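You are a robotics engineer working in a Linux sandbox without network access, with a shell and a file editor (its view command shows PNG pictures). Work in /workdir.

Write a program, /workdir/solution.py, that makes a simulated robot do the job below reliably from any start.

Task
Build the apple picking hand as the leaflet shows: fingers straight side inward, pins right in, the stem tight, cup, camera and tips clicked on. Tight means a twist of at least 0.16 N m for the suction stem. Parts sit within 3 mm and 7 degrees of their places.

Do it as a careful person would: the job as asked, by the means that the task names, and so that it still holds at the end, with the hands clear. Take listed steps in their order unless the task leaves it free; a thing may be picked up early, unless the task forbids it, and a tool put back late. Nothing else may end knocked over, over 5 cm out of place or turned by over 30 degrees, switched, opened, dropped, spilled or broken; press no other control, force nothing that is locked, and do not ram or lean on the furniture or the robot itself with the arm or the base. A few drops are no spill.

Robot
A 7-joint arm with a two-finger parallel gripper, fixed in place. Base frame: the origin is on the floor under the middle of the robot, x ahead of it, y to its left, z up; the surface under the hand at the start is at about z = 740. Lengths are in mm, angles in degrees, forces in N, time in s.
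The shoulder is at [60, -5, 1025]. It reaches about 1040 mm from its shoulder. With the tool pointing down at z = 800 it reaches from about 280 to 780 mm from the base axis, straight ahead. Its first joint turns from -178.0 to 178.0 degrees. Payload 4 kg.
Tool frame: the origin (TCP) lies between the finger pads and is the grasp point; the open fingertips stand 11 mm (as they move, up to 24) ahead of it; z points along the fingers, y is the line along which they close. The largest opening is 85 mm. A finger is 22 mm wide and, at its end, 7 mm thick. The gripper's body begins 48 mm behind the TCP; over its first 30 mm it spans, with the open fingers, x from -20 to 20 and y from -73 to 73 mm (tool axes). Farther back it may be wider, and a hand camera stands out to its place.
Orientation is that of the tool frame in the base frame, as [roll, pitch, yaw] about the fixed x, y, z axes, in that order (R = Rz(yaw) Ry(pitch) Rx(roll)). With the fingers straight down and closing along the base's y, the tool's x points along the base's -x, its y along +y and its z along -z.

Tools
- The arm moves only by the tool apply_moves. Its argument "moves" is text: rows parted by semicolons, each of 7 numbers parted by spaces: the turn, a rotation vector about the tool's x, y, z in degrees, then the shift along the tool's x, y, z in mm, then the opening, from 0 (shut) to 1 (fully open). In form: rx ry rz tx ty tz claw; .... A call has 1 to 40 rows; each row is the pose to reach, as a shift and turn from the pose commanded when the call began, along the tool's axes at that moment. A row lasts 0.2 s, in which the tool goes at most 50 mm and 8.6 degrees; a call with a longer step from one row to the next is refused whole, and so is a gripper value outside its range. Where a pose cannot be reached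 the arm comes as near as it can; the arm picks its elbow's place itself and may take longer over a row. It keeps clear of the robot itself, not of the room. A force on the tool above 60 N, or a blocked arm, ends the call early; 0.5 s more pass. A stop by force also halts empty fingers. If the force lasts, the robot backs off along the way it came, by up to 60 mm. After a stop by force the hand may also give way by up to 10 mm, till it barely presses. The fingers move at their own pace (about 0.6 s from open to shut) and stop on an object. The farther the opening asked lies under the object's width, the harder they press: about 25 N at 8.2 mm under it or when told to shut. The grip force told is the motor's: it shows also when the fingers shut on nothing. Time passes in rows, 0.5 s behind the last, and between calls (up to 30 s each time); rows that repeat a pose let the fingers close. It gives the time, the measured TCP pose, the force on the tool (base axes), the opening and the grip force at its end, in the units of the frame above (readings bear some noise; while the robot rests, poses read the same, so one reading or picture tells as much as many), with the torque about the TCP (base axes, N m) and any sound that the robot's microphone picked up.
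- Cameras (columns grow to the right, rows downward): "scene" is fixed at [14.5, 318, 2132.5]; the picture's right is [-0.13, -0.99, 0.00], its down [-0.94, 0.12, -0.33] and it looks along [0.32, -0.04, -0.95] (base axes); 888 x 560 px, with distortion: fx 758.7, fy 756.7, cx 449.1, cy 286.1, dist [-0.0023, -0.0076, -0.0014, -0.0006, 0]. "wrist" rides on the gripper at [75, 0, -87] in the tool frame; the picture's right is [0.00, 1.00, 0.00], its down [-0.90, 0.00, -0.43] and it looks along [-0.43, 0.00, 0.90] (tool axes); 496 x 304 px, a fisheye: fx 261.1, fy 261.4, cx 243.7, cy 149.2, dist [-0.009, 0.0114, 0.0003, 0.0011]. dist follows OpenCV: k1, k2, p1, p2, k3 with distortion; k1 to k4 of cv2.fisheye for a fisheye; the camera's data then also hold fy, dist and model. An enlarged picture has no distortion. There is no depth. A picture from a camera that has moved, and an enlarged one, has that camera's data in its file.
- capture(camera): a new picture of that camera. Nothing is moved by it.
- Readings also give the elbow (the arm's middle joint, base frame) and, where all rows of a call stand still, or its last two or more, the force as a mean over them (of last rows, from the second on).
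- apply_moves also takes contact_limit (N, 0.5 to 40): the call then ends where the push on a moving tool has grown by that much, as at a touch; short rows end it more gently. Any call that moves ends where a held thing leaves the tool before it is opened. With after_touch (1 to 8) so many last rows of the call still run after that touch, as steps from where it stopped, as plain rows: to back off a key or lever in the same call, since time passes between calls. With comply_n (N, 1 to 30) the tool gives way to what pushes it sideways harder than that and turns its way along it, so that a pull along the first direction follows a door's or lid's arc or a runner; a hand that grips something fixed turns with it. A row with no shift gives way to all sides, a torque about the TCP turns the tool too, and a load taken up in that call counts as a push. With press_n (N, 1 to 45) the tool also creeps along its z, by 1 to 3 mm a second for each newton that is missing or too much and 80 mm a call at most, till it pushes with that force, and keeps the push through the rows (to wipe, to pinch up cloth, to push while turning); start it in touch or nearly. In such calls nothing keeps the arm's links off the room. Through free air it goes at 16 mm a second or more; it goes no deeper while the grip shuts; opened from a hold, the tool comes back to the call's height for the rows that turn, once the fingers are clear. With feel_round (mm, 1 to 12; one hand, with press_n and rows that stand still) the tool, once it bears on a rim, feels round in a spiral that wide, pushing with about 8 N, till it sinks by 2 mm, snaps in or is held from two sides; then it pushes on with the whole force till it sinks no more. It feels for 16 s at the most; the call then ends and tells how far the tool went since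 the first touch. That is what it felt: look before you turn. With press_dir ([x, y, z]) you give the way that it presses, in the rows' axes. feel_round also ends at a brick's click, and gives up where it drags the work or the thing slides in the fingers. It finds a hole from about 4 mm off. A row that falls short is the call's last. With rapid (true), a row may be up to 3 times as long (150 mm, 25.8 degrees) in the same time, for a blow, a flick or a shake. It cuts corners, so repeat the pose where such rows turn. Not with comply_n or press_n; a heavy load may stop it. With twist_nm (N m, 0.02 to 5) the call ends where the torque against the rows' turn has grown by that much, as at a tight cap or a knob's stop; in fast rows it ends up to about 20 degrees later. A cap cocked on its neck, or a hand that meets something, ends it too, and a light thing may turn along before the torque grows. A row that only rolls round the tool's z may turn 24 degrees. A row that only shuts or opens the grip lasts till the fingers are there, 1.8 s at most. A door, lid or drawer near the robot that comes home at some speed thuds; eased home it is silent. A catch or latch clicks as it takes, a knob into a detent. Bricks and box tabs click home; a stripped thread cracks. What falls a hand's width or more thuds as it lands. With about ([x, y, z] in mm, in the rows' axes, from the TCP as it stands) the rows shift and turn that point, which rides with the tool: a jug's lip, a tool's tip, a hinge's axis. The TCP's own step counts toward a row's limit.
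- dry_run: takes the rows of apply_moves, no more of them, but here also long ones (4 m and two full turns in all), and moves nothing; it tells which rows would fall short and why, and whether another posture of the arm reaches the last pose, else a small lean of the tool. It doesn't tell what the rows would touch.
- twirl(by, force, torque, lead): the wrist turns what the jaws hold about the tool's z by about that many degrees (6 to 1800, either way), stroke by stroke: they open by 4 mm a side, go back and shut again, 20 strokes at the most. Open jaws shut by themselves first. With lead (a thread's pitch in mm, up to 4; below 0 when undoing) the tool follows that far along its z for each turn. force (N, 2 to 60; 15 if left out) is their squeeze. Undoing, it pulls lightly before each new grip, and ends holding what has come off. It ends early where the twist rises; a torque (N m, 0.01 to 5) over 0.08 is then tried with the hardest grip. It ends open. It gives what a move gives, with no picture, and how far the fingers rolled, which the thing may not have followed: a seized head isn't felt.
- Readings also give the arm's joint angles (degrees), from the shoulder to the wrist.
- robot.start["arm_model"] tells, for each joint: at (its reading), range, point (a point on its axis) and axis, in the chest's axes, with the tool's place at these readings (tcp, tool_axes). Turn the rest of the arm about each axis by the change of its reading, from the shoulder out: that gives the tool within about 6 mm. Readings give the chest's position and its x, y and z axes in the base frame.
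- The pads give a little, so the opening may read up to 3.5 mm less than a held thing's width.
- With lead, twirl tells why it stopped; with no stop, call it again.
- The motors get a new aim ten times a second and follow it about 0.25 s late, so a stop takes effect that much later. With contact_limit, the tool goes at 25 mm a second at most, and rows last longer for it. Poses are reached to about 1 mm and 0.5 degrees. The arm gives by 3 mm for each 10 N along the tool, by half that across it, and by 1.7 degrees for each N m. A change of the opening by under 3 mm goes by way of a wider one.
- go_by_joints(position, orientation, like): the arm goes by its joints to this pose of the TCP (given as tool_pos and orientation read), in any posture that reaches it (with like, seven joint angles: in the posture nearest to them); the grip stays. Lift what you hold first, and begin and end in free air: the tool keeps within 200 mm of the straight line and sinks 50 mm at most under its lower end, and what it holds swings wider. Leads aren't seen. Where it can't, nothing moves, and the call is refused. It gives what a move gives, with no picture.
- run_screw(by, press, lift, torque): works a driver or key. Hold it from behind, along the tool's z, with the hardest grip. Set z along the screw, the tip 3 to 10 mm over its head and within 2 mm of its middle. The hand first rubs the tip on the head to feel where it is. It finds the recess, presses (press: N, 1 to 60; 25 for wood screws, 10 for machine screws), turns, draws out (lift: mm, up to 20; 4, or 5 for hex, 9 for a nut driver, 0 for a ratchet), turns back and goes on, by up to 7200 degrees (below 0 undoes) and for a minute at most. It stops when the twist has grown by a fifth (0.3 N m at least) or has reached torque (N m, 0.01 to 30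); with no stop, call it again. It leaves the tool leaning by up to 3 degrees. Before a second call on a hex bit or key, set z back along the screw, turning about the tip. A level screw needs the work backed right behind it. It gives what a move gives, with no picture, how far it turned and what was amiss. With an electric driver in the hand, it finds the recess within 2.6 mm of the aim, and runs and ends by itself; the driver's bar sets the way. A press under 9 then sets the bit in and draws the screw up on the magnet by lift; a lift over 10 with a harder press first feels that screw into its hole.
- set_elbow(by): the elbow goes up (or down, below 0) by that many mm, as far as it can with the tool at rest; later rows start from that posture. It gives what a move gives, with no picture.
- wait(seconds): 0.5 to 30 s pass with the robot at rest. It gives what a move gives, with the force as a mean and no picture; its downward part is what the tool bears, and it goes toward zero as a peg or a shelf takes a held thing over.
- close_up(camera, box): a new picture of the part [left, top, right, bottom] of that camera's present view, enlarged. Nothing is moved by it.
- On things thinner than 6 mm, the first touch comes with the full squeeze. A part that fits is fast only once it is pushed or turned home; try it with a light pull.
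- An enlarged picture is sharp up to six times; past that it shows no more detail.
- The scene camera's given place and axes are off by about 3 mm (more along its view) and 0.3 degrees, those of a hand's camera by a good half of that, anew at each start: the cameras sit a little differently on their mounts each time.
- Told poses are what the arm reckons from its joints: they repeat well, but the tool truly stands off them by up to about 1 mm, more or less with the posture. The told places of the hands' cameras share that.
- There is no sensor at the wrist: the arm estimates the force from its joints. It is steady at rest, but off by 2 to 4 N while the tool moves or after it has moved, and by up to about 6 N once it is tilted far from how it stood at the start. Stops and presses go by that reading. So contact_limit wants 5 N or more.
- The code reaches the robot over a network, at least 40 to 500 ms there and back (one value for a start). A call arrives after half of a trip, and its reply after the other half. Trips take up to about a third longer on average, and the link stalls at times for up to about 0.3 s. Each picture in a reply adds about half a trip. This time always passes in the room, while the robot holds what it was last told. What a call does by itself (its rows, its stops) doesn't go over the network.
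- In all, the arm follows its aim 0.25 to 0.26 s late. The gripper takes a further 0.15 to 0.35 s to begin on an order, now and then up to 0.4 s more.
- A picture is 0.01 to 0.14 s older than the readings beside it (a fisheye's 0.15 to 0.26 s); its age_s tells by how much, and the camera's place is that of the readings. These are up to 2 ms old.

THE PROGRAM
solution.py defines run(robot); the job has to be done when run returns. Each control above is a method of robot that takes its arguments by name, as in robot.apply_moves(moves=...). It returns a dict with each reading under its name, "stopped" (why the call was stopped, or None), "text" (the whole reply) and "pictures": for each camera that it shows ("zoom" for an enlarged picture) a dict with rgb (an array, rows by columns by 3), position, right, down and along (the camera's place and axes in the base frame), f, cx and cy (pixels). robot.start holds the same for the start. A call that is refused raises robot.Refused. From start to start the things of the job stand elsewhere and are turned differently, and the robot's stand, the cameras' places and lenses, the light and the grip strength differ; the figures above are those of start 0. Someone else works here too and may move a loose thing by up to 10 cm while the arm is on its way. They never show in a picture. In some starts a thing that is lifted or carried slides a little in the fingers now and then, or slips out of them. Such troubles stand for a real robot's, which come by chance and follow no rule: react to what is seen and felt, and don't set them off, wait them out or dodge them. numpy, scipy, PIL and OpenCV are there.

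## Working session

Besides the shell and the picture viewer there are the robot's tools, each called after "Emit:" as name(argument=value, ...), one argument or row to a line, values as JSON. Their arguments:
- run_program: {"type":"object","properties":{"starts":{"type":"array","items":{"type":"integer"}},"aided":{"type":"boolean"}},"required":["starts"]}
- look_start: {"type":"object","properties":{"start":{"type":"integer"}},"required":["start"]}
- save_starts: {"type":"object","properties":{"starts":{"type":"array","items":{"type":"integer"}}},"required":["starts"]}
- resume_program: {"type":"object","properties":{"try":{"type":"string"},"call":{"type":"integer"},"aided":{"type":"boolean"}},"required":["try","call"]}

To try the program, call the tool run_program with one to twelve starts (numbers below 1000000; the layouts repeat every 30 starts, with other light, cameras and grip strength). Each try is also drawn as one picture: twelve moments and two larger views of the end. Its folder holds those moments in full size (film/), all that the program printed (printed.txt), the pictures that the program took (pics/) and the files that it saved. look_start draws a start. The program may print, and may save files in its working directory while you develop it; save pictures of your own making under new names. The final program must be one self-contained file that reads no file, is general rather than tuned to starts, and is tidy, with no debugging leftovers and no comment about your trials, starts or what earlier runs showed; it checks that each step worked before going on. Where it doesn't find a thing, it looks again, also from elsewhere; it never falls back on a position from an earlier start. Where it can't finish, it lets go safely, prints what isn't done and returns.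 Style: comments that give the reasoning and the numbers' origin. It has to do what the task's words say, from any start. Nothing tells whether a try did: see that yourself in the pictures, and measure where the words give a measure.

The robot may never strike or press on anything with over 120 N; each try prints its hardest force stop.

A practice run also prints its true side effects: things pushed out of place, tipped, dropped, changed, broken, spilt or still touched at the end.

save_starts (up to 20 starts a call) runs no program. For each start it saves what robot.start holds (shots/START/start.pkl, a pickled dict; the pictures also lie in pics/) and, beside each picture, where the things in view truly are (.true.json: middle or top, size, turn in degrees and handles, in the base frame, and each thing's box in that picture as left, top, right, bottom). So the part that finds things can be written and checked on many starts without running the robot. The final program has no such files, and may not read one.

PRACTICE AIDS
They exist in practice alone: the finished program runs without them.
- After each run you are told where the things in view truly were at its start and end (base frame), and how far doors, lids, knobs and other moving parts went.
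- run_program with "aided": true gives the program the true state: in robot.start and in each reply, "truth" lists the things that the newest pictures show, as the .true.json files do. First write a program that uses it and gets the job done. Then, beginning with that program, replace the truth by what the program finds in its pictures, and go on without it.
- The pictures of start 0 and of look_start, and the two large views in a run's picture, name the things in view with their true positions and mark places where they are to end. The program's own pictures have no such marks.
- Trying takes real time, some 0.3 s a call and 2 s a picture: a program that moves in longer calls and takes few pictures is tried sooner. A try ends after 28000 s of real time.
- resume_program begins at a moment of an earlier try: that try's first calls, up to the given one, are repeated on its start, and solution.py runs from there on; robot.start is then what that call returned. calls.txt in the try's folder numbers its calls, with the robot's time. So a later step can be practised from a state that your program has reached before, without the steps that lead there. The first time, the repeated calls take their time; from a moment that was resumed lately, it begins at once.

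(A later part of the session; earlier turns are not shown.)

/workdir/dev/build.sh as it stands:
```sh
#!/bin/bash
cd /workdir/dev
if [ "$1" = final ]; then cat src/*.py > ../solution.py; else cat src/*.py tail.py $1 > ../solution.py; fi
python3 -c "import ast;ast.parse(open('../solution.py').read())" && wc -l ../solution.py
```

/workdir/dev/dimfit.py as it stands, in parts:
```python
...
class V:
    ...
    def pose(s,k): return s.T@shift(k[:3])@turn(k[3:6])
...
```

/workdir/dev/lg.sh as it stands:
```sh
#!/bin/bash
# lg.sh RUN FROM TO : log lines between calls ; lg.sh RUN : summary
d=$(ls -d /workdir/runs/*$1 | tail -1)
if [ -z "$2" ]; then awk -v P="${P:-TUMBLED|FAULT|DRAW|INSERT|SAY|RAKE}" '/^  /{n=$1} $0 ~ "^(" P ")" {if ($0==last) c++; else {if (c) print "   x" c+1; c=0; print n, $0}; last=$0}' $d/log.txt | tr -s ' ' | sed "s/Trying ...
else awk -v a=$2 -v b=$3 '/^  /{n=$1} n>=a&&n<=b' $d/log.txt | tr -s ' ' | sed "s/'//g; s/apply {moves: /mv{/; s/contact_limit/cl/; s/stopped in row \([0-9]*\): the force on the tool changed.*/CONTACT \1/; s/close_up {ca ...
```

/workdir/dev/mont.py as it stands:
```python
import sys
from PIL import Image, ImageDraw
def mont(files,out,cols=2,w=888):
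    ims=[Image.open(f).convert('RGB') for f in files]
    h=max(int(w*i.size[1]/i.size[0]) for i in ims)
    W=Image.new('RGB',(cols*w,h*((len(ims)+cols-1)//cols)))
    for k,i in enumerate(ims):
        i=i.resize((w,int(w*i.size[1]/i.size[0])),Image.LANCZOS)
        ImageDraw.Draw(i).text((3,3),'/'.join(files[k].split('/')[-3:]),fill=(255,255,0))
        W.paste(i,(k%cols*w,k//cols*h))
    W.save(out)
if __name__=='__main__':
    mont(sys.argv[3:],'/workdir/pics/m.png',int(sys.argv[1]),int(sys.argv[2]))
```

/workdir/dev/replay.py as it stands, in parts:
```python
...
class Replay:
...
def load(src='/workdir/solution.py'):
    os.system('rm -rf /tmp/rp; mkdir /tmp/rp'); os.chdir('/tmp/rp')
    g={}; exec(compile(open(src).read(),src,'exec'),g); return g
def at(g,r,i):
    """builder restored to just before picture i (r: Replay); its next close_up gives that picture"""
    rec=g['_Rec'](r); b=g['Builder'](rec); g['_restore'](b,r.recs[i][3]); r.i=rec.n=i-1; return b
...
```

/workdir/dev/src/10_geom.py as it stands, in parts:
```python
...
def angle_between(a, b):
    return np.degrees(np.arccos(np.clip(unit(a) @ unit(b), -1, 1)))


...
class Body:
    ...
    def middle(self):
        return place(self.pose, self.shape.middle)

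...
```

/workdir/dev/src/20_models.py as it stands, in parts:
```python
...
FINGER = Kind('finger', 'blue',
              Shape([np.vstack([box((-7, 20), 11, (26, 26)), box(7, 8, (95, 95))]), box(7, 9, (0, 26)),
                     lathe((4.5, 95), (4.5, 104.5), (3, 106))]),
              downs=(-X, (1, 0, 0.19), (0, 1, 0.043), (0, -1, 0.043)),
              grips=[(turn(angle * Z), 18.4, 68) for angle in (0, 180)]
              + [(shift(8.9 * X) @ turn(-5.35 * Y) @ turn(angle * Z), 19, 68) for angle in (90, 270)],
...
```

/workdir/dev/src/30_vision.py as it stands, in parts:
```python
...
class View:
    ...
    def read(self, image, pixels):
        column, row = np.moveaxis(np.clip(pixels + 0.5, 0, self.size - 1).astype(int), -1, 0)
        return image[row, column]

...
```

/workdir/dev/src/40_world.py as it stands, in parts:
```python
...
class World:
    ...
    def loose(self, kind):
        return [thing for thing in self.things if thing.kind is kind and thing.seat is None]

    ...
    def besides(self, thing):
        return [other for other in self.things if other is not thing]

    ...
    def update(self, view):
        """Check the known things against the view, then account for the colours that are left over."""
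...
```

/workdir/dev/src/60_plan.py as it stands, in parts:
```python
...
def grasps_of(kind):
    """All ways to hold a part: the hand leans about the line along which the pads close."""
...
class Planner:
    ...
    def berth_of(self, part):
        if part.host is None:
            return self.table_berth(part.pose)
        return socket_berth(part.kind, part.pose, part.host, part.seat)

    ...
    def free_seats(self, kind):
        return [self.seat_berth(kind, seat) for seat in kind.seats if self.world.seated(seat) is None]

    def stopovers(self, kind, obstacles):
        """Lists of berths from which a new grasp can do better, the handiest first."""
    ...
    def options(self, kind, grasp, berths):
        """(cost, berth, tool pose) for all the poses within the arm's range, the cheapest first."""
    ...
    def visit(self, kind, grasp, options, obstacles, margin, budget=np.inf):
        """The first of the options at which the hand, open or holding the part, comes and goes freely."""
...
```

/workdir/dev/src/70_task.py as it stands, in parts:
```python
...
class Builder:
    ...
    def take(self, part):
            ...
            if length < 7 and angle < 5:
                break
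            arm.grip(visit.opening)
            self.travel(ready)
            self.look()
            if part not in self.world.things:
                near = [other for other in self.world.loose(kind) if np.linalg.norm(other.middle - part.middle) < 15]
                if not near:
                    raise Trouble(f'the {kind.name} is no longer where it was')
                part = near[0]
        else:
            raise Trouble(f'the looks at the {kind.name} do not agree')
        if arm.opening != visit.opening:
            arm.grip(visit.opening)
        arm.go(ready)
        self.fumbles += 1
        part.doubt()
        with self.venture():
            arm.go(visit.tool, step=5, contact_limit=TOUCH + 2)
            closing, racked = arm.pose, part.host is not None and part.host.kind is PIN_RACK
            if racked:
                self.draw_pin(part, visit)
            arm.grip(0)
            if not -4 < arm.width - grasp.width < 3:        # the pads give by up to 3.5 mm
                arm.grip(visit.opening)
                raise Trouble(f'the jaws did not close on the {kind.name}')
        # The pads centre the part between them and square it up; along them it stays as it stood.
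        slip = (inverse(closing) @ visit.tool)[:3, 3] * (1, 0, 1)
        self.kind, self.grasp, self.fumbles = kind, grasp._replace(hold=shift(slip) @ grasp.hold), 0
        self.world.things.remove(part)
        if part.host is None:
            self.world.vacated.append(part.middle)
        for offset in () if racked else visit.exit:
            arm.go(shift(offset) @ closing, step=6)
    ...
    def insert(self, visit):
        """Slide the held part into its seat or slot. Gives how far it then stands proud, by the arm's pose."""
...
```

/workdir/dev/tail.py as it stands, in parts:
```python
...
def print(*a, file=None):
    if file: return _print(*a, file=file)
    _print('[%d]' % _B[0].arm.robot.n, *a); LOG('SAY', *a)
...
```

Emit:
run_program(
  starts=[60,62,63,66,68,69,70,71],
)

```text
start 60: the program ran to its end; ended at 2276 s after 1026 calls; force stops 0; side effects: none; picture: runs/018_start60/film.png
truly, at the start (base frame, mm): picker finger middle [519.0, 498.0, 805.0], turned -92.0 degrees; locking pin middle [586.0, 164.0, 774.0], turned -61.0 degrees; picker finger middle [517.0, 448.0, 805.0], turned -92.0 degrees; locking pin middle [610.0, 120.0, 774.0], turned -61.0 degrees; picker finger middle [515.0, 398.0, 805.0], turned -92.0 degrees; locking pin middle [634.0, 76.0, 774.0], turned -61.0 degrees; air filter middle [492.0, -91.0, 753.0], turned -81.0 degrees; finger tip middle [455.0, 357.0, 752.0], turned 74.0 degrees; finger tip middle [349.0, 472.0, 752.0], turned 50.0 degrees; finger tip middle [444.0, 593.0, 752.0], turned 154.0 degrees; suction stem middle [476.0, 182.0, 758.0], turned 55.0 degrees; suction cup middle [452.0, 13.0, 759.0], turned 34.0 degrees; camera module middle [615.0, -27.0, 757.0], turned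 41.0 degrees; pin holder middle [606.0, 118.0, 762.0], turned -61.0 degrees; camera holder middle [550.0, -20.0, 752.0], turned -90.0 degrees; leaflet middle [794.0, 180.0, 873.0], turned -93.0 degrees
truly, at the end (base frame, mm): picker finger middle [576.0, 356.0, 845.0], turned 59.0 degrees; locking pin middle [497.0, 310.0, 802.0], turned -89.0 degrees; picker finger middle [497.0, 310.0, 845.0], turned 180.0 degrees; locking pin middle [576.0, 264.0, 802.0], turned -156.0 degrees; picker finger middle [576.0, 265.0, 845.0], turned -60.0 degrees; locking pin middle [577.0, 356.0, 802.0], turned 146.0 degrees; finger tip middle [504.0, 310.0, 899.0], turned -176.0 degrees; finger tip middle [573.0, 350.0, 899.0], turned -102.0 degrees; finger tip middle [573.0, 270.0, 899.0], turned 155.0 degrees; suction stem middle [550.0, 310.0, 835.0], turned 92.0 degrees; suction cup middle [550.0, 310.0, 861.0], turned -27.0 degrees; camera module middle [595.0, 311.0, 811.0], turned 90.0 degrees; leaflet middle [797.0, 180.0, 873.0], turned -92.0 degrees; finger holder middle [517.0, 453.0, 754.0], turned -92.0 degrees; pin holder middle [607.0, 47.0, 762.0], turned -1.0 degrees; camera holder middle [550.0, -20.0, 752.0], turned -90.0 degrees

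start 62: the program ran to its end; ended at 1314 s after 615 calls; force stops 0; side effects: none; picture: runs/018_start62/film.png
truly, at the start (base frame, mm): picker finger middle [602.0, 525.0, 805.0], turned -91.0 degrees; locking pin middle [635.0, 120.0, 774.0], turned -94.0 degrees; picker finger middle [601.0, 475.0, 805.0], turned -91.0 degrees; locking pin middle [631.0, 71.0, 774.0], turned -94.0 degrees; picker finger middle [600.0, 425.0, 805.0], turned -91.0 degrees; locking pin middle [627.0, 21.0, 774.0], turned -94.0 degrees; air filter middle [662.0, 267.0, 753.0], turned 174.0 degrees; finger tip middle [482.0, 255.0, 752.0], turned 5.0 degrees; finger tip middle [424.0, 339.0, 752.0], turned 79.0 degrees; finger tip middle [540.0, 563.0, 752.0], turned -104.0 degrees; suction stem middle [525.0, 131.0, 758.0], turned 95.0 degrees; suction cup middle [376.0, -8.0, 759.0], turned 108.0 degrees; camera module middle [462.0, 75.0, 757.0], turned -109.0 degrees; pin holder middle [627.0, 71.0, 762.0], turned -94.0 degrees; camera holder middle [600.0, -120.0, 752.0], turned -90.0 degrees
truly, at the end (base frame, mm): picker finger middle [626.0, 256.0, 845.0], turned 60.0 degrees; locking pin middle [546.0, 210.0, 802.0], turned -104.0 degrees; picker finger middle [626.0, 165.0, 845.0], turned -60.0 degrees; locking pin middle [627.0, 256.0, 802.0], turned -28.0 degrees; picker finger middle [548.0, 210.0, 845.0], turned -180.0 degrees; finger tip middle [623.0, 250.0, 899.0], turned 12.0 degrees; finger tip middle [554.0, 210.0, 899.0], turned 78.0 degrees; finger tip middle [623.0, 170.0, 899.0], turned -46.0 degrees; suction stem middle [600.0, 210.0, 835.0], turned 102.0 degrees; suction cup middle [600.0, 210.0, 861.0], turned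 113.0 degrees; camera module middle [645.0, 211.0, 812.0], turned -90.0 degrees; pin holder middle [626.0, 71.0, 762.0], turned -95.0 degrees; leaflet middle [828.0, 317.0, 873.0], turned -87.0 degrees; finger holder middle [600.0, 481.0, 754.0], turned -91.0 degrees; camera holder middle [600.0, -120.0, 752.0], turned -90.0 degrees

start 63: the program ran to its end; ended at 1347 s after 593 calls; force stops 0; side effects: none; picture: runs/018_start63/film.png
truly, at the start (base frame, mm): picker finger middle [576.0, 494.0, 805.0], turned -103.0 degrees; locking pin middle [586.0, 116.0, 774.0], turned -82.0 degrees; picker finger middle [564.0, 446.0, 805.0], turned -103.0 degrees; locking pin middle [593.0, 67.0, 774.0], turned -82.0 degrees; picker finger middle [553.0, 397.0, 805.0], turned -103.0 degrees; locking pin middle [600.0, 17.0, 774.0], turned -82.0 degrees; air filter middle [518.0, 344.0, 753.0], turned -1.0 degrees; finger tip middle [401.0, 290.0, 752.0], turned 78.0 degrees; finger tip middle [359.0, 350.0, 752.0], turned 110.0 degrees; finger tip middle [406.0, 389.0, 752.0], turned -84.0 degrees; suction stem middle [457.0, 104.0, 758.0], turned -35.0 degrees; suction cup middle [450.0, 29.0, 759.0], turned -99.0 degrees; camera module middle [685.0, -5.0, 757.0], turned -116.0 degrees; finger holder middle [566.0, 452.0, 754.0], turned -103.0 degrees
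truly, at the end (base frame, mm): picker finger middle [576.0, 256.0, 845.0], turned 60.0 degrees; locking pin middle [576.0, 164.0, 802.0], turned 29.0 degrees; picker finger middle [497.0, 210.0, 845.0], turned 180.0 degrees; locking pin middle [497.0, 210.0, 802.0], turned -89.0 degrees; picker finger middle [576.0, 165.0, 845.0], turned -60.0 degrees; locking pin middle [576.0, 256.0, 802.0], turned 151.0 degrees; finger tip middle [573.0, 170.0, 899.0], turned 109.0 degrees; finger tip middle [573.0, 250.0, 899.0], turned 110.0 degrees; finger tip middle [504.0, 210.0, 899.0], turned -85.0 degrees; suction cup middle [550.0, 210.0, 861.0], turned -99.0 degrees; camera module middle [595.0, 210.0, 811.0], turned -90.0 degrees; pin holder middle [588.0, 66.0, 762.0], turned -82.0 degrees; finger holder middle [566.0, 452.0, 754.0], turned -103.0 degrees; leaflet middle [817.0, 319.0, 873.0], turned -95.0 degrees; camera holder middle [550.0, -120.0, 752.0], turned -90.0 degrees
[157] FAILED no air filter was found

start 66: the program ran to its end; ended at 1214 s after 561 calls; force stops 0; side effects: none; picture: runs/018_start66/film.png
truly, at the start (base frame, mm): picker finger middle [647.0, 421.0, 805.0], turned -109.0 degrees; locking pin middle [564.0, 69.0, 774.0], turned -54.0 degrees; picker finger middle [630.0, 374.0, 805.0], turned -109.0 degrees; locking pin middle [594.0, 29.0, 774.0], turned -54.0 degrees; picker finger middle [614.0, 326.0, 805.0], turned -109.0 degrees; locking pin middle [623.0, -11.0, 774.0], turned -54.0 degrees; air filter middle [416.0, 193.0, 753.0], turned 91.0 degrees; finger tip middle [401.0, 307.0, 752.0], turned -35.0 degrees; finger tip middle [521.0, 355.0, 752.0], turned 19.0 degrees; finger tip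 middle [515.0, 417.0, 752.0], turned 26.0 degrees; suction stem middle [407.0, 76.0, 758.0], turned 88.0 degrees; suction cup middle [346.0, -78.0, 759.0], turned 46.0 degrees; camera module middle [615.0, -160.0, 757.0], turned -133.0 degrees; pin holder middle [590.0, 26.0, 762.0], turned -54.0 degrees; finger holder middle [632.0, 380.0, 754.0], turned -109.0 degrees; leaflet middle [831.0, 211.0, 873.0], turned -99.0 degrees
truly, at the end (base frame, mm): picker finger middle [576.0, 206.0, 845.0], turned 60.0 degrees; locking pin middle [497.0, 160.0, 802.0], turned -90.0 degrees; picker finger middle [497.0, 160.0, 845.0], turned 180.0 degrees; picker finger middle [576.0, 115.0, 845.0], turned -60.0 degrees; locking pin middle [577.0, 206.0, 802.0], turned -27.0 degrees; finger tip middle [504.0, 160.0, 899.0], turned -34.0 degrees; finger tip middle [573.0, 121.0, 899.0], turned 143.0 degrees; finger tip middle [573.0, 200.0, 899.0], turned 10.0 degrees; suction stem middle [550.0, 160.0, 835.0], turned -147.0 degrees; suction cup middle [550.0, 160.0, 861.0], turned 46.0 degrees; camera module middle [595.0, 139.0, 808.0], turned 90.0 degrees; pin holder middle [589.0, 26.0, 762.0], turned -54.0 degrees; leaflet middle [831.0, 211.0, 873.0], turned -99.0 degrees; finger holder middle [632.0, 379.0, 754.0], turned -109.0 degrees
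[307] FAILED no camera was found

start 68: the program ran to its end; ended at 2498 s after 1024 calls; force stops 0; side effects: none; picture: runs/018_start68/film.png
truly, at the start (base frame, mm): picker finger middle [831.0, -82.0, 805.0], turned -111.0 degrees; locking pin middle [571.0, -478.0, 774.0], turned -138.0 degrees; picker finger middle [812.0, -128.0, 805.0], turned -111.0 degrees; locking pin middle [534.0, -512.0, 774.0], turned -138.0 degrees; picker finger middle [794.0, -175.0, 805.0], turned -111.0 degrees; locking pin middle [497.0, -545.0, 774.0], turned -138.0 degrees; air filter middle [568.0, -229.0, 753.0], turned 177.0 degrees; finger tip middle [566.0, -171.0, 752.0], turned 106.0 degrees; finger tip middle [624.0, -62.0, 752.0], turned -45.0 degrees; finger tip middle [731.0, -201.0, 752.0], turned 171.0 degrees; suction stem middle [585.0, -382.0, 758.0], turned 81.0 degrees; suction cup middle [294.0, -339.0, 759.0], turned 64.0 degrees; camera module middle [478.0, -306.0, 757.0], turned 103.0 degrees; camera holder middle [410.0, -509.0, 752.0], turned -135.0 degrees
truly, at the end (base frame, mm): picker finger middle [831.0, -82.0, 805.0], turned -111.0 degrees; locking pin middle [606.0, -238.0, 802.0], turned -141.0 degrees; picker finger middle [868.0, -151.0, 761.0], turned -111.0 degrees; locking pin middle [695.0, -262.0, 802.0], turned -74.0 degrees; picker finger middle [607.0, -239.0, 845.0], turned 135.0 degrees; locking pin middle [629.0, -327.0, 802.0], turned 153.0 degrees; finger tip middle [566.0, -171.0, 752.0], turned 106.0 degrees; finger tip middle [624.0, -62.0, 752.0], turned -45.0 degrees; finger tip middle [731.0, -201.0, 752.0], turned 171.0 degrees; suction stem middle [643.0, -276.0, 835.0],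 turned 95.0 degrees; suction cup middle [643.0, -276.0, 861.0], turned 50.0 degrees; finger holder middle [815.0, -122.0, 754.0], turned -111.0 degrees; leaflet middle [885.0, -394.0, 873.0], turned -116.0 degrees; pin holder middle [531.0, -509.0, 762.0], turned -138.0 degrees; camera holder middle [410.0, -509.0, 752.0], turned -135.0 degrees
[841] FAILED the finger could not be fitted

start 69: the program ran to its end; ended at 2164 s after 971 calls; force stops 0; side effects: none; picture: runs/018_start69/film.png
truly, at the start (base frame, mm): picker finger middle [706.0, 474.0, 805.0], turned -97.0 degrees; locking pin middle [695.0, 101.0, 774.0], turned -93.0 degrees; picker finger middle [700.0, 424.0, 805.0], turned -97.0 degrees; locking pin middle [692.0, 51.0, 774.0], turned -93.0 degrees; picker finger middle [694.0, 374.0, 805.0], turned -97.0 degrees; locking pin middle [689.0, 1.0, 774.0], turned -93.0 degrees; air filter middle [514.0, 314.0, 753.0], turned 143.0 degrees; finger tip middle [618.0, 104.0, 752.0], turned -12.0 degrees; finger tip middle [665.0, 291.0, 752.0], turned 175.0 degrees; finger tip middle [626.0, 335.0, 752.0], turned -76.0 degrees; suction stem middle [533.0, 137.0, 758.0], turned 160.0 degrees; suction cup middle [562.0, 43.0, 759.0], turned -79.0 degrees; camera module middle [774.0, 55.0, 757.0], turned -144.0 degrees
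truly, at the end (base frame, mm): picker finger middle [706.0, 474.0, 805.0], turned -97.0 degrees; locking pin middle [677.0, 256.0, 802.0], turned 145.0 degrees; picker finger middle [700.0, 424.0, 805.0], turned -97.0 degrees; locking pin middle [676.0, 164.0, 802.0], turned 30.0 degrees; picker finger middle [522.0, 273.0, 750.0], turned -154.0 degrees; locking pin middle [597.0, 210.0, 802.0], turned -90.0 degrees; finger tip middle [618.0, 104.0, 752.0], turned -12.0 degrees; finger tip middle [665.0, 291.0, 752.0], turned 175.0 degrees; finger tip middle [626.0, 335.0, 752.0], turned -76.0 degrees; suction stem middle [650.0, 210.0, 835.0], turned 167.0 degrees; suction cup middle [650.0, 210.0, 861.0], turned -78.0 degrees; camera module middle [695.0, 210.0, 811.0], turned -90.0 degrees; leaflet middle [887.0, 305.0, 873.0], turned -83.0 degrees; finger holder middle [701.0, 431.0, 754.0], turned -97.0 degrees; pin holder middle [687.0, 50.0, 762.0], turned -94.0 degrees
[862] FAILED the finger could not be fitted

start 70: the program ran to its end; ended at 1329 s after 608 calls; force stops 0; side effects: none; picture: runs/018_start70/film.png
truly, at the start (base frame, mm): picker finger middle [706.0, 194.0, 805.0], turned -95.0 degrees; locking pin middle [712.0, -196.0, 774.0], turned -83.0 degrees; picker finger middle [702.0, 144.0, 805.0], turned -95.0 degrees; locking pin middle [719.0, -245.0, 774.0], turned -83.0 degrees; picker finger middle [698.0, 94.0, 805.0], turned -95.0 degrees; locking pin middle [725.0, -295.0, 774.0], turned -83.0 degrees; air filter middle [655.0, 28.0, 753.0], turned -26.0 degrees; finger tip middle [617.0, 39.0, 752.0], turned 50.0 degrees; finger tip middle [552.0, -17.0, 752.0], turned 110.0 degrees; finger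 tip middle [596.0, 114.0, 752.0], turned -80.0 degrees; suction stem middle [512.0, -129.0, 758.0], turned 44.0 degrees; suction cup middle [585.0, -338.0, 759.0], turned -62.0 degrees; camera module middle [491.0, -340.0, 757.0], turned 70.0 degrees
truly, at the end (base frame, mm): picker finger middle [548.0, -90.0, 845.0], turned 180.0 degrees; locking pin middle [626.0, -136.0, 802.0], turned -159.0 degrees; picker finger middle [626.0, -135.0, 845.0], turned -60.0 degrees; locking pin middle [547.0, -90.0, 802.0], turned -90.0 degrees; picker finger middle [626.0, -44.0, 845.0], turned 60.0 degrees; locking pin middle [626.0, -44.0, 802.0], turned 151.0 degrees; finger tip middle [623.0, -130.0, 899.0], turned 48.0 degrees; finger tip middle [554.0, -90.0, 899.0], turned 68.0 degrees; finger tip middle [623.0, -50.0, 899.0], turned -50.0 degrees; suction stem middle [600.0, -90.0, 835.0], turned 40.0 degrees; suction cup middle [600.0, -90.0, 861.0], turned -61.0 degrees; camera module middle [645.0, -90.0, 811.0], turned 90.0 degrees; finger holder middle [702.0, 150.0, 754.0], turned -95.0 degrees; pin holder middle [713.0, -245.0, 762.0], turned -82.0 degrees; leaflet middle [911.0, -116.0, 873.0], turned -92.0 degrees

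start 71: the program ran to its end; ended at 1386 s after 636 calls; force stops 0; side effects: none; picture: runs/018_start71/film.png
truly, at the start (base frame, mm): picker finger middle [626.0, 495.0, 805.0], turned -76.0 degrees; locking pin middle [643.0, 61.0, 774.0], turned -92.0 degrees; picker finger middle [638.0, 447.0, 805.0], turned -76.0 degrees; locking pin middle [642.0, 11.0, 774.0], turned -92.0 degrees; picker finger middle [650.0, 398.0, 805.0], turned -76.0 degrees; locking pin middle [640.0, -39.0, 774.0], turned -92.0 degrees; air filter middle [650.0, 123.0, 753.0], turned 68.0 degrees; finger tip middle [556.0, 133.0, 752.0], turned -77.0 degrees; finger tip middle [633.0, 325.0, 752.0], turned -3.0 degrees; finger tip middle [406.0, 342.0, 752.0], turned -124.0 degrees; suction stem middle [464.0, 109.0, 758.0], turned 176.0 degrees; suction cup middle [529.0, -49.0, 759.0], turned -86.0 degrees; camera module middle [486.0, 54.0, 757.0], turned 1.0 degrees
truly, at the end (base frame, mm): picker finger middle [547.0, 210.0, 845.0], turned -180.0 degrees; picker finger middle [626.0, 256.0, 845.0], turned 60.0 degrees; locking pin middle [547.0, 210.0, 802.0], turned -90.0 degrees; picker finger middle [626.0, 165.0, 845.0], turned -60.0 degrees; locking pin middle [627.0, 164.0, 802.0], turned 17.0 degrees; finger tip middle [623.0, 170.0, 899.0], turned -77.0 degrees; finger tip middle [554.0, 210.0, 899.0], turned -18.0 degrees; finger tip middle [623.0, 250.0, 899.0], turned -124.0 degrees; suction stem middle [600.0, 210.0, 835.0], turned -162.0 degrees; suction cup middle [600.0, 210.0, 861.0], turned -89.0 degrees; camera module middle [702.0, 190.0, 748.0], turned 23.0 degrees; leaflet middle [817.0, 182.0, 873.0], turned -85.0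 degrees; pin holder middle [637.0, 11.0, 762.0], turned -92.0 degrees; finger holder middle [637.0, 454.0, 754.0], turned -76.0 degrees; camera holder middle [600.0, -120.0, 752.0], turned -90.0 degrees
[105] FAILED no air filter was found
[297] FAILED no camera was found
```

```bash
cd /workdir/dev; for s in 60 62 63 66 68 69 70 71; do echo "== $s"; P="FAULT|SAY|RAKE" ./lg.sh 018_start$s | sed 's/SAY the //; s/SAY //; s/suction //; s/air //; s/finger tip/tip/; s/ tilt.*//; s/jaws did not close on the/MISS/; s/is no longer where it was/GONE/; s/arm stopped in row [0-9]*: //' | awk '/FAULT/{f=1; printf "\n%s %s %s|", $1,$2,$3; next} f&&/slipped/{f=0; next} {printf " %s |", substr($0,1,48)}' | cut -c1-620; echo; done; python3 /dev/stdin <<'EOF'
import glob,re
print([re.findall(r'DRAW \[ *(\S+)',open(f).read()) for f in sorted(glob.glob('/workdir/runs/018*/log.txt'))])
EOF
```

```text
== 60

18 FAULT filter|
97 FAULT stem| 112 RAKE stem [565. 520. 755.] | 126 RAKE stem [565. 519. 755.] | 146 RAKE stem [566. 518. 755.] | 166 RAKE stem [567. 518. 755.] | 180 RAKE stem [565. 520. 755.] | 194 RAKE stem [565. 519. 755.] | 214 RAKE stem [566. 518. 755.] | 228 RAKE stem [565. 520. 755.] | 242 RAKE stem [565. 519. 755.] | 260 RAKE stem [566. 518. 755.] | 274 RAKE stem [565. 519. 755.] | 292 RAKE stem [567. 518. 755.] | 312 RAKE stem [566. 519. 752.] | 359 the held thing left the tool. | 360 stem slipped out of the fingers. |
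416 FAULT cup|
474 FAULT finger| 572 hand has no room at the finger. |
703 FAULT finger|
790 FAULT pin| 830 the held thing left the tool. |
844 FAULT pin|
904 FAULT tip|
961 FAULT tip| 1024 The hand is built. | 1026 calls 1026 sim 2276.3 real 2186 |

== 62

21 FAULT filter|
108 FAULT cup|
144 FAULT camera|
183 FAULT finger| 236 finger did not go in. |  x4 | 277 the force on the tool changed by as much as  | 282 the force on the tool changed by as much as  | 287 the force on the tool changed by as much as  | 297 finger did not go in. |  x2 |
362 FAULT finger|
429 FAULT pin| 471 pin GONE. |
495 FAULT pin|
531 FAULT tip|
586 FAULT tip| 613 The hand is built. | 615 calls 615 sim 1314.4 real 1511 |

== 63

17 FAULT filter| 157 FAILED no filter was found |
246 FAULT finger|
292 FAULT finger|
454 FAULT tip|
489 FAULT tip|
552 FAULT tip| 591 The hand is built. | 593 calls 593 sim 1347.0 real 1370 |

== 66

20 FAULT filter|
95 FAULT stem| 112 RAKE stem [520. 85. 755.] |
212 FAULT camera| 307 FAILED no camera was found |
439 FAULT pin| 447 RAKE pin [624. 48. 746.] |
507 FAULT tip| 559 The hand is built. | 561 calls 561 sim 1213.7 real 1332 |

== 68

42 FAULT stem| 80 MISS stem. |
140 FAULT cup|
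198 FAULT finger|
278 FAULT finger| 297 hand has no room at the finger. |  x14 | 437 RAKE finger [ 865. -150. 761.] | 455 RAKE finger [ 867. -151. 760.] | 473 hand has no room at the finger. | 483 RAKE finger [ 868. -151. 761.] | 501 hand has no room at the finger. |  x35 | 841 FAILED the finger could not be fitted |
856 FAULT pin|
929 FAULT pin|
994 FAULT pin| 1020 The hand is built. | 1024 calls 1024 sim 2498.0 real 2730 |

== 69

17 FAULT filter|
125 FAULT camera| 139 RAKE camera [799. 81. 754.] |  x2 | 192 camera GONE. |
263 FAULT finger| 308 looks at the finger do not agree. |  x4 | 787 the held thing left the tool. | 788 finger slipped out of the fingers. | 862 FAILED the finger could not be fitted |
925 FAULT pin| 941 RAKE pin [600. 245. 797.] | 969 The hand is built. | 971 calls 971 sim 2163.4 real 2106 |

== 70

37 FAULT stem| 116 the held thing left the tool. | 117 camera slipped out of the fingers. |
151 FAULT finger| 167 the held thing left the tool. | 168 finger slipped out of the fingers. |
270 FAULT pin| 305 RAKE pin [ 652. -149. 746.] | 320 RAKE pin [ 651. -151. 746.] | 362 RAKE pin [ 651. -152. 746.] | 381 RAKE pin [ 649. -155. 747.] | 396 RAKE pin [ 649. -154. 746.] | 411 RAKE pin [ 642. -165. 746.] | 463 tip GONE. |
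473 FAULT tip|
511 FAULT tip|
574 FAULT tip| 606 The hand is built. | 608 calls 608 sim 1329.3 real 1383 |

== 71

17 FAULT filter| 105 FAILED no filter was found |
154 FAULT cup|
191 FAULT camera| 207 RAKE camera [675. 195. 747.] | 297 FAILED no camera was found |
330 FAULT finger|
393 FAULT finger| 401 RAKE finger [623. 314. 753.] | 411 RAKE finger [610. 337. 753.] | 436 looks at the finger do not agree. |
498 FAULT pin| 634 The hand is built. | 636 calls 636 sim 1385.8 real 1550 |

[['-0.19', '-0.47'], ['-0.4', '0.37', '0.47'], ['-0.01', '0.28', '-0.1'], ['0.25', '0.07', '-1.36'], ['0.13', '0.58', '0.03'], ['0.18', '0.1', '0.35'], ['-0.15', '0.15', '0.16'], ['-0.49', '0.09', '-0.19']]
```

```bash
cd /workdir/dev; W=110 ./lg.sh 018_start60 112 118 | grep -v "UPDATE\|pic"; W=110 ./lg.sh 018_start70 305 311 | grep "RAKE\|cl:"; echo; W=170 ./lg.sh 018_start69 266 480 | grep "^PLAN\|^PUT\|^SAY" | sed 's/open.*hold//' | awk '!/^PLAN/{if(p)print c, p; p="";c=0; if ($0!=l) print substr($0,1,70); l=$0; next}{p=$0;c++}' | head -24; W=170 ./lg.sh 018_start69 285 308 | grep "^PLAN" | sed 's/open.*hold//'
f(){ ls ../runs/018_start$1/v*_$3.jpg | awk -v n=$2 '{x=$0; sub(/.*\/v/,"",x); if (x+0>=n) print x+0, $0}' | sort -n | head -1 | cut -d' ' -f2; }; python3 mont.py 4 450 $(f 63 20 tum0) $(f 71 20 tum0) $(f 66 215 tum0) $(f 66 215 tum1) $(f 68 281 tum0) $(f 71 214 tum0) $(f 71 214 tum1) $(f 60 100 tum0)
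```

```text
RAKE suction stem [565. 520. 755.] tilt 25 roll 0 [ 15. -26. 0.]
 113 mv{2} t 211.1 [565.3 519.4 909.1] F [0.9 -0.7 0.6] w 0.0/19 
 114 mv{20} t 215.8 [584.0 506.9 902.2] F [0.2 0.7 1.0] w 0.0/20 
 115 mv{4} t 217.2 [584.1 506.7 839.7] F [-0.4 0.2 1.8] w 0.0/19 
 116 mv{14 cl: 7.0} t 220.6 [573.0 525.2 794.5] F [-0.9 -1.2 2.8] w 0.0/20 
 117 mv{17 cl: 14.0} t 224.6 [588.2 499.2 794.6] F [0.3 0.7 1.1] w 0.0/19 
 118 mv{7} t 226.6 [599.2 480.9 840.8] F [0.8 0.5 -0.5] w 0.0/19 
RAKE pin [ 652. -149. 746.] tilt 25 roll -29 [ -0. -30. 0.]
 308 mv{14 cl: 7.0} t 714.7 [641.4 -155.4 778.3] F [0.9 -2.3 3.8] w 0.0/17 
 309 mv{17 cl: 14.0} t 718.8 [641.1 -185.3 777.0] F [2.4 -0.7 1.2] w 0.0/17 

SAY Trying again since the finger slipped out of the fingers.
3 PLAN finger [679.78 331.28 750.95 -44.28 101.88 -97.78] tilt 27 roll -70 cost 4.6 0.9  [-15.92 -0. 14.33 46.72 46.72 80.93] to None
PUT finger tilt 27 roll -99 at [507.03 316.86 774.12] open 30 None
PUT finger tilt 25 roll -99 at [506.14 318.69 775.24] open 30 None
PUT finger tilt 25 roll -99 at [506.12 318.66 775.23] open 30 None
5 PLAN finger [ 502.06 323.07 750.54 -27.9 114.1 -110.27] tilt 1 roll 94 cost 1.2 0.2  [ 78.17 8.86 18.21 71.73 -65.33 -65.33] to None
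SAY Trying again since the looks at the finger do not agree.
2 PLAN finger [ 501.95 323.05 750.53 -27.68 114.07 -110.16] tilt 11 roll 95 cost 1.2 0.2  [ 77.15 8.86 33.64 78.63 -72.69 -59.95] to None
PUT finger tilt 12 roll 93 at [538.9 248.86 770.25] open 35 None
PUT finger tilt 12 roll 93 at [538.84 248.84 770.2 ] open 35 None
2 PLAN finger [ 504.29 322.93 750.61 -26.15 115.07 -110.93] tilt 12 roll 93 cost 1.2 0.2  [ 77.15 8.86 33.64 78.63 -72.69 -59.95] to None
PUT finger tilt 12 roll 94 at [533.42 239.32 770.28] open 35 None
PUT finger tilt 12 roll 94 at [533.62 239.03 770.16] open 35 None
2 PLAN finger [ 497.87 314.39 750.6 -26.28 115.01 -110.93] tilt 12 roll 94 cost 1.2 0.2  [ 77.15 8.86 33.64 78.63 -72.69 -59.95] to None
PUT finger tilt 12 roll 94 at [539.27 248.27 769.67] open 35 None
PUT finger tilt 12 roll 94 at [539.47 248.13 769.67] open 35 None
3 PLAN finger [ 502.09 322.64 750.58 -27.72 114.55 -110.7 ] tilt 12 roll 94 cost 1.2 0.2  [ 77.15 8.86 33.64 78.63 -72.69 -59.95] to None
PUT finger tilt 12 roll 94 at [539.15 248.46 769.7 ] open 35 None
PUT finger tilt 12 roll 94 at [539.55 247.93 769.65] open 35 None
4 PLAN finger [ 504.24 322.67 750.5 -26.62 114.9 -111.06] tilt 11 roll 94 cost 1.2 0.2  [ 77.15 8.86 33.64 78.63 -72.69 -59.95] to None
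PUT finger tilt 12 roll 94 at [539.44 247.99 770.06] open 35 None
PUT finger tilt 12 roll 94 at [539.66 247.85 769.97] open 35 None
4 PLAN finger [ 503.49 322.59 750.58 -26.9 114.74 -110.8 ] tilt 11 roll 94 cost 1.2 0.2  [ 77.15 8.86 33.64 78.63 -72.69 -59.95] to None
PUT finger tilt 12 roll 94 at [539.55 247.81 769.84] open 35 None
PLAN finger [ 502.79 323.23 750.55 -25.9 113.79 -109.42] tilt 31 roll -84 cost 1.5 1.4  [-62.17 -8.86 59.29 89.43 94.39 57.36] to palm
PLAN finger [ 501.88 323.67 750.81 -28.65 114.59 -110.22] tilt 12 roll 95 cost 1.2 0.7  [ 77.15 8.86 33.64 78.63 -72.69 -59.95] to None
PLAN finger [ 501.64 323.07 750.57 -28.17 114.1 -110.3 ] tilt 2 roll 94 cost 1.2 0.2  [ 78.17 8.86 18.21 71.73 -65.33 -65.33] to None
PLAN finger [ 502.05 323.06 750.96 -27.72 114.45 -109.76] tilt 12 roll 95 cost 1.2 0.3  [ 77.15 8.86 33.64 78.63 -72.69 -59.95] to None
PLAN finger [ 502.06 323.07 750.54 -27.9 114.1 -110.27] tilt 1 roll 94 cost 1.2 0.2  [ 78.17 8.86 18.21 71.73 -65.33 -65.33] to None
```

View /workdir/pics/m.png

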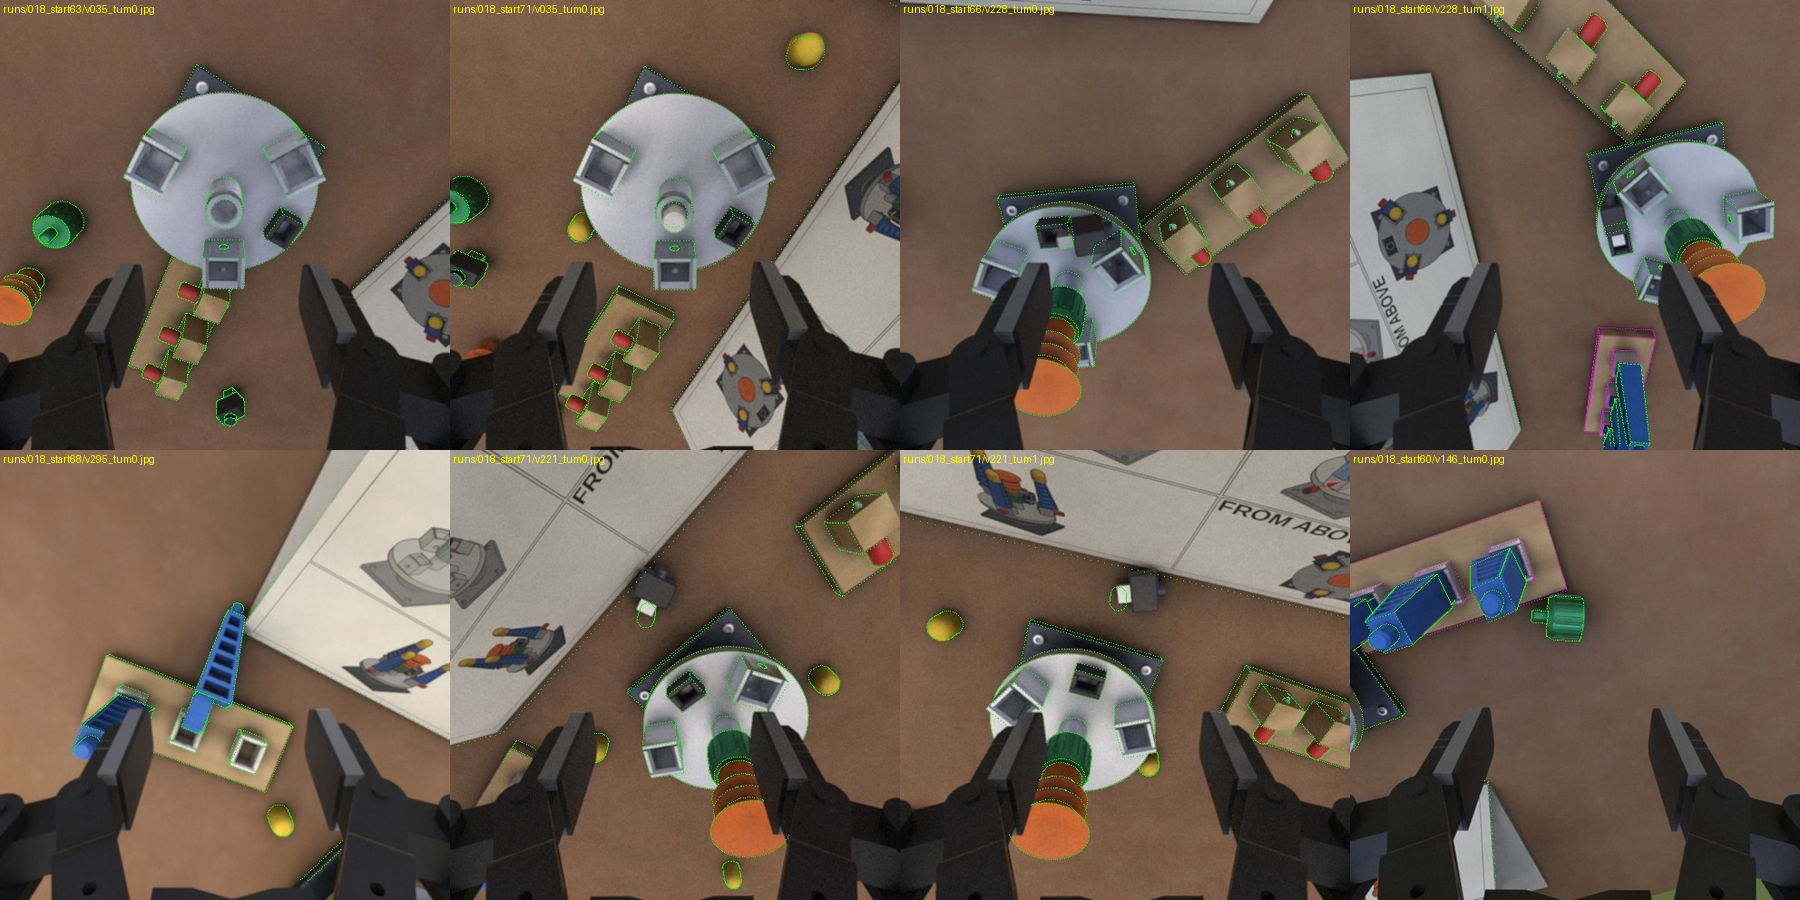

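```bash
cd /workdir/dev; ./build.sh >/dev/null; cat > /tmp/d.py <<'EOF'
import sys; sys.path.insert(0,'/workdir/dev')
from tt import *
g=load(); globals().update({k:v for k,v in g.items() if k not in('print','__name__')})
r=Replay('018_start69'); b=at(g,r,min(i for i in r.zoom if i>=300)); P=b.planner; w=b.world
part=[p for p in w.loose(FINGER) if p.host is None][0]; obs=w.besides(part)
print(part.pose[:3,:3].T, [(t.kind.name,t.middle.round()) for t in obs if np.linalg.norm(t.middle-part.middle)<130])
rack=next(P.stopovers(FINGER,obs)); seats=P.free_seats(FINGER)
for gr in grasps_of(FINGER):
    if gr.width!=19 or gr.cost>1.6: continue
    lean=angle_between(gr.hold[:3,2],-Z)
    o=P.options(FINGER,gr,[P.berth_of(part)])
    if not o or lean>65: continue
    f=lambda bs:[(lambda o: '-' if not o else 'Y' if P.visit(FINGER,gr,o,obs,0.8) else 'x')(P.options(FINGER,gr,[s])) for s in bs]
    print('%.1f'%gr.cost,round(lean),g['_tl'](o[0][2]),''.join(f([P.berth_of(part)])),''.join(f(seats)),''.join(f(rack)))
EOF
python3 /tmp/d.py; W=150 ./lg.sh 018_start62 186 312 | grep "^PLAN\|^HELD\|^INS\|^SAY" | awk '!/^PLAN/{if(p)print p; p=""; print; next}{p=$0}' | sed 's/open.*hold//; s/Trying again since//' | cut -c1-125
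```

```text
[[-0.89 -0.46  0.  ]
 [-0.02  0.03 -1.  ]
 [ 0.46 -0.89 -0.03]] [('finger tip', array([627., 334., 751.]))]
0.6 31 tilt 61 roll 96 x -xx Y-
1.6 31 tilt 61 roll 96 x -xx Y-
1.2 31 tilt 61 roll 95 x -xx Y-
0.6 40 tilt 52 roll 96 x --x Y-
1.6 40 tilt 52 roll 96 x --x Y-
1.2 40 tilt 52 roll 95 x --Y Y-
0.6 50 tilt 42 roll 96 x --x Y-
1.6 50 tilt 42 roll 96 x --x Y-
1.2 50 tilt 42 roll 95 x --Y Y-
0.6 60 tilt 32 roll 96 x --x Y-
1.6 60 tilt 32 roll 96 x --x Y-
1.2 60 tilt 32 roll 95 x --Y Y-
0.9 31 tilt 61 roll -83 x -xx Y-
1.5 31 tilt 61 roll -84 x -xx Y-
0.9 40 tilt 52 roll -83 x --x Y-
1.5 40 tilt 52 roll -84 x --Y Y-
0.9 50 tilt 42 roll -83 x --x Y-
1.5 50 tilt 42 roll -84 x --Y Y-
0.9 60 tilt 32 roll -83 x --x Y-
1.5 60 tilt 32 roll -84 x --Y Y-
SAY  the finger slipped out of the fingers.
PLAN finger [577.06 269.85 746.75 -34.85 -85.38 -34.59] tilt 40 roll 99 cost 0.6 1.9  [-52.76 0. 69.44 0. 130. 0. ] to palm
HELD finger moved [ 0.24 -0.01 0.06 -0.12 0.14 -0.06] foot [0.36 0.15 0.19] match 0.98
INSERT finger -0.34 []
INSPECT finger [1.13 0.03] match 0.98
PLAN finger [601.99 485.65 751.52 2.11 1.57 -91.13] tilt 14 roll 47 cost 0.0 0.3  [-14.38 0. 92.24 0. 168. 0. ] to palm
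HELD finger moved [ 1.36 0.09 3.07 0.02 -3.26 0.14] foot [-2.85 0.03 2.15] match 0.44
HELD finger moved [-0.13 0.15 -0.04 -0.03 -0.41 0.13] foot [-0.69 0.16 -0.16] match 0.48
INSERT finger 10.22 []
SAY  the finger did not go in.
HELD finger moved [ 0.05 0.19 0.02 -0.61 0.49 -0.01] foot [0.7 1.01 0.16] match 0.55
INSERT finger 10.26 []
SAY  the finger did not go in.
HELD finger moved [ 0.21 0.08 0.08 -0.2 0.85 0.09] foot [1.35 0.32 0.32] match 0.57
INSERT finger 13.15 []
SAY  the finger did not go in.
HELD finger moved [0.19 0.27 0.06 1.47 0.76 0.39] foot [ 1.21 -1.81 0.27] match 0.54
HELD finger moved [ 0.28 -0.45 2.03 -0.12 -0.79 -0.32] foot [-0.78 -0.21 1.82] match 0.43
HELD finger moved [-0.06 0.08 -0. -0.11 0.07 0.11] foot [0.04 0.2 0.02] match 0.48
INSERT finger 10.68 []
SAY  the finger did not go in.
HELD finger moved [-0.13 -0.06 -0.03 0.06 -1.01 -0.04] foot [-1.52 -0.13 -0.31] match 0.45
HELD finger moved [-0.11 -0.29 -0.03 0.78 0.09 -0.1 ] foot [ 0. -1.33 -0.02] match 0.35
SAY  the arm CONTACT 4
HELD finger moved [-0.9 -0.19 0.52 0.21 -0.2 -0.23] foot [-1.19 -0.41 0.45] match 0.45
SAY  the arm CONTACT 3
HELD finger moved [-0.04 -0.19 0.01 0.18 -0.47 -0.2 ] foot [-0.69 -0.38 -0.15] match 0.55
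SAY  the arm CONTACT 4
HELD finger moved [-0.03 -0.16 0.01 0.02 -0.43 0.01] foot [-0.62 -0.18 -0.13] match 0.55
INSERT finger 23.56 []
SAY  the finger did not go in.
HELD finger moved [-1.52 0.41 3.37 -0.21 7.18 0.27] foot [8.49 0.63 5.15] match 0.54
HELD finger moved [-1.16 0. 1.54 -0.08 0.29 0.07] foot [-0.73 0.11 1.6 ] match 0.81
HELD finger moved [-0.01 -0.01 0.03 -0.01 0. 0.03] foot [-0.01 0.01 0.03] match 0.81
```

```bash
cd /workdir/dev; W=150 ./lg.sh 018_start62 212 236 | grep -v "pic \|PUT\|PALM" | sed 's/open.*hold//' | cut -c1-120; f(){ ls ../runs/018_start$1/v*_$3.jpg | awk -v n=$2 '{x=$0; sub(/.*\/v/,"",x); if (x+0>=n) print x+0, $0}' | sort -n | head -1 | cut -d' ' -f2; }; python3 mont.py 3 600 $(f 62 218 look) $(f 62 222 held) $(f 62 302 held)
```

```text
INSPECT finger [1.13 0.03] match 0.98
 213 mv{6} t 503.3 [494.5 210.9 1079.5] F [-2.2 -1.6 1.4] w 34.0/0 
 214 go_by {} t 509.6 [437.7 183.0 1079.5] F [-3.0 0.9 0.9] w 34.0/0 
 215 mv{13} t 512.8 [600.1 475.5 909.2] F [0.6 -0.9 -0.3] w 34.0/0 
 216 mv{2} t 514.3 [600.1 475.4 909.1] F [-0.4 -1.2 -0.5] w 60.0/0 
UPDATE rack:0.63 nger:0.88 nger:0.93 tip:0.94 tip:1.00 | n 18
PLAN finger [600.57 481.64 751.22 -0.19 0.17 -91.32] tilt 11 roll 47 cost 0.0 0.8  [-14.38 0. 92.24 0. 168. 0. ] to palm
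 218 mv{2} t 516.9 [600.1 475.4 909.1] F [0.9 -1.5 0.8] w 34.0/0 
 219 mv{15} t 520.5 [600.9 466.4 893.1] F [-0.3 0.2 2.7] w 34.0/0 
UPDATE rack:0.95 nger:0.93 nger:0.72 tip:0.98 | n 18
PLAN finger [601.99 485.65 751.52 2.11 1.57 -91.13] tilt 14 roll 47 cost 0.0 0.3  [-14.38 0. 92.24 0. 168. 0. ] to palm
 221 mv{2} t 522.8 [601.0 464.3 893.0] F [0.1 0.0 1.0] w 34.0/0 
 222 mv{12 cl: 9.0} t 526.1 [601.0 476.5 844.3] F [0.2 1.4 1.5] w 34.0/0 
 223 mv{2} t 527.5 [601.0 476.5 844.5] F [0.2 -0.4 1.8] w 18.4/25 
 224 mv{5} t 529.2 [600.8 476.1 868.3] F [0.3 0.1 0.1] w 17.2/26 
 225 mv{17} t 533.3 [625.1 165.8 977.0] F [0.2 -0.4 1.7] w 17.2/26 
HELD finger moved [ 1.36 0.09 3.07 0.02 -3.26 0.14] foot [-2.85 0.03 2.15] match 0.44
 227 mv{2} t 536.6 [627.4 162.5 979.9] F [1.1 -0.5 2.1] w 17.2/26 
HELD finger moved [-0.13 0.15 -0.04 -0.03 -0.41 0.13] foot [-0.69 0.16 -0.16] match 0.48
 229 mv{6} t 540.7 [627.0 162.0 920.2] F [-1.8 1.9 2.3] w 17.2/26 
 230 mv{3 cl: 9.0} t 542.0 [627.1 162.1 912.5] F [0.6 2.4 1.5] w 17.2/26 
 231 mv{12 cl: 7.0} t 544.3 [627.0 162.8 898.6] F [1.7 0.9 2.8] w 17.2/26 CONTACT 9
 232 mv{8 press_n: 14.0} t 546.6 [627.3 162.7 897.3] F [-2.3 -0.2 13.6] w 17.2/26 
 233 mv{2} t 547.6 [627.4 162.5 897.3] F [-2.1 3.0 10.1] w 17.2/26 
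 234 mv{8 press_n: 14.0 feel_round: 3} t 564.5 [628.5 165.0 896.9] F [1.1 1.9 6.6] w 17.2/26 
 235 mv{2} t 565.5 [628.3 164.7 896.9] F [0.9 1.2 6.6] w 17.2/26 
INSERT finger 10.22 []
 236 mv{4} t 566.9 [626.7 162.2 916.7] F [0.4 2.8 2.3] w 17.2/26 
SAY Trying again since the finger did not go in.
```

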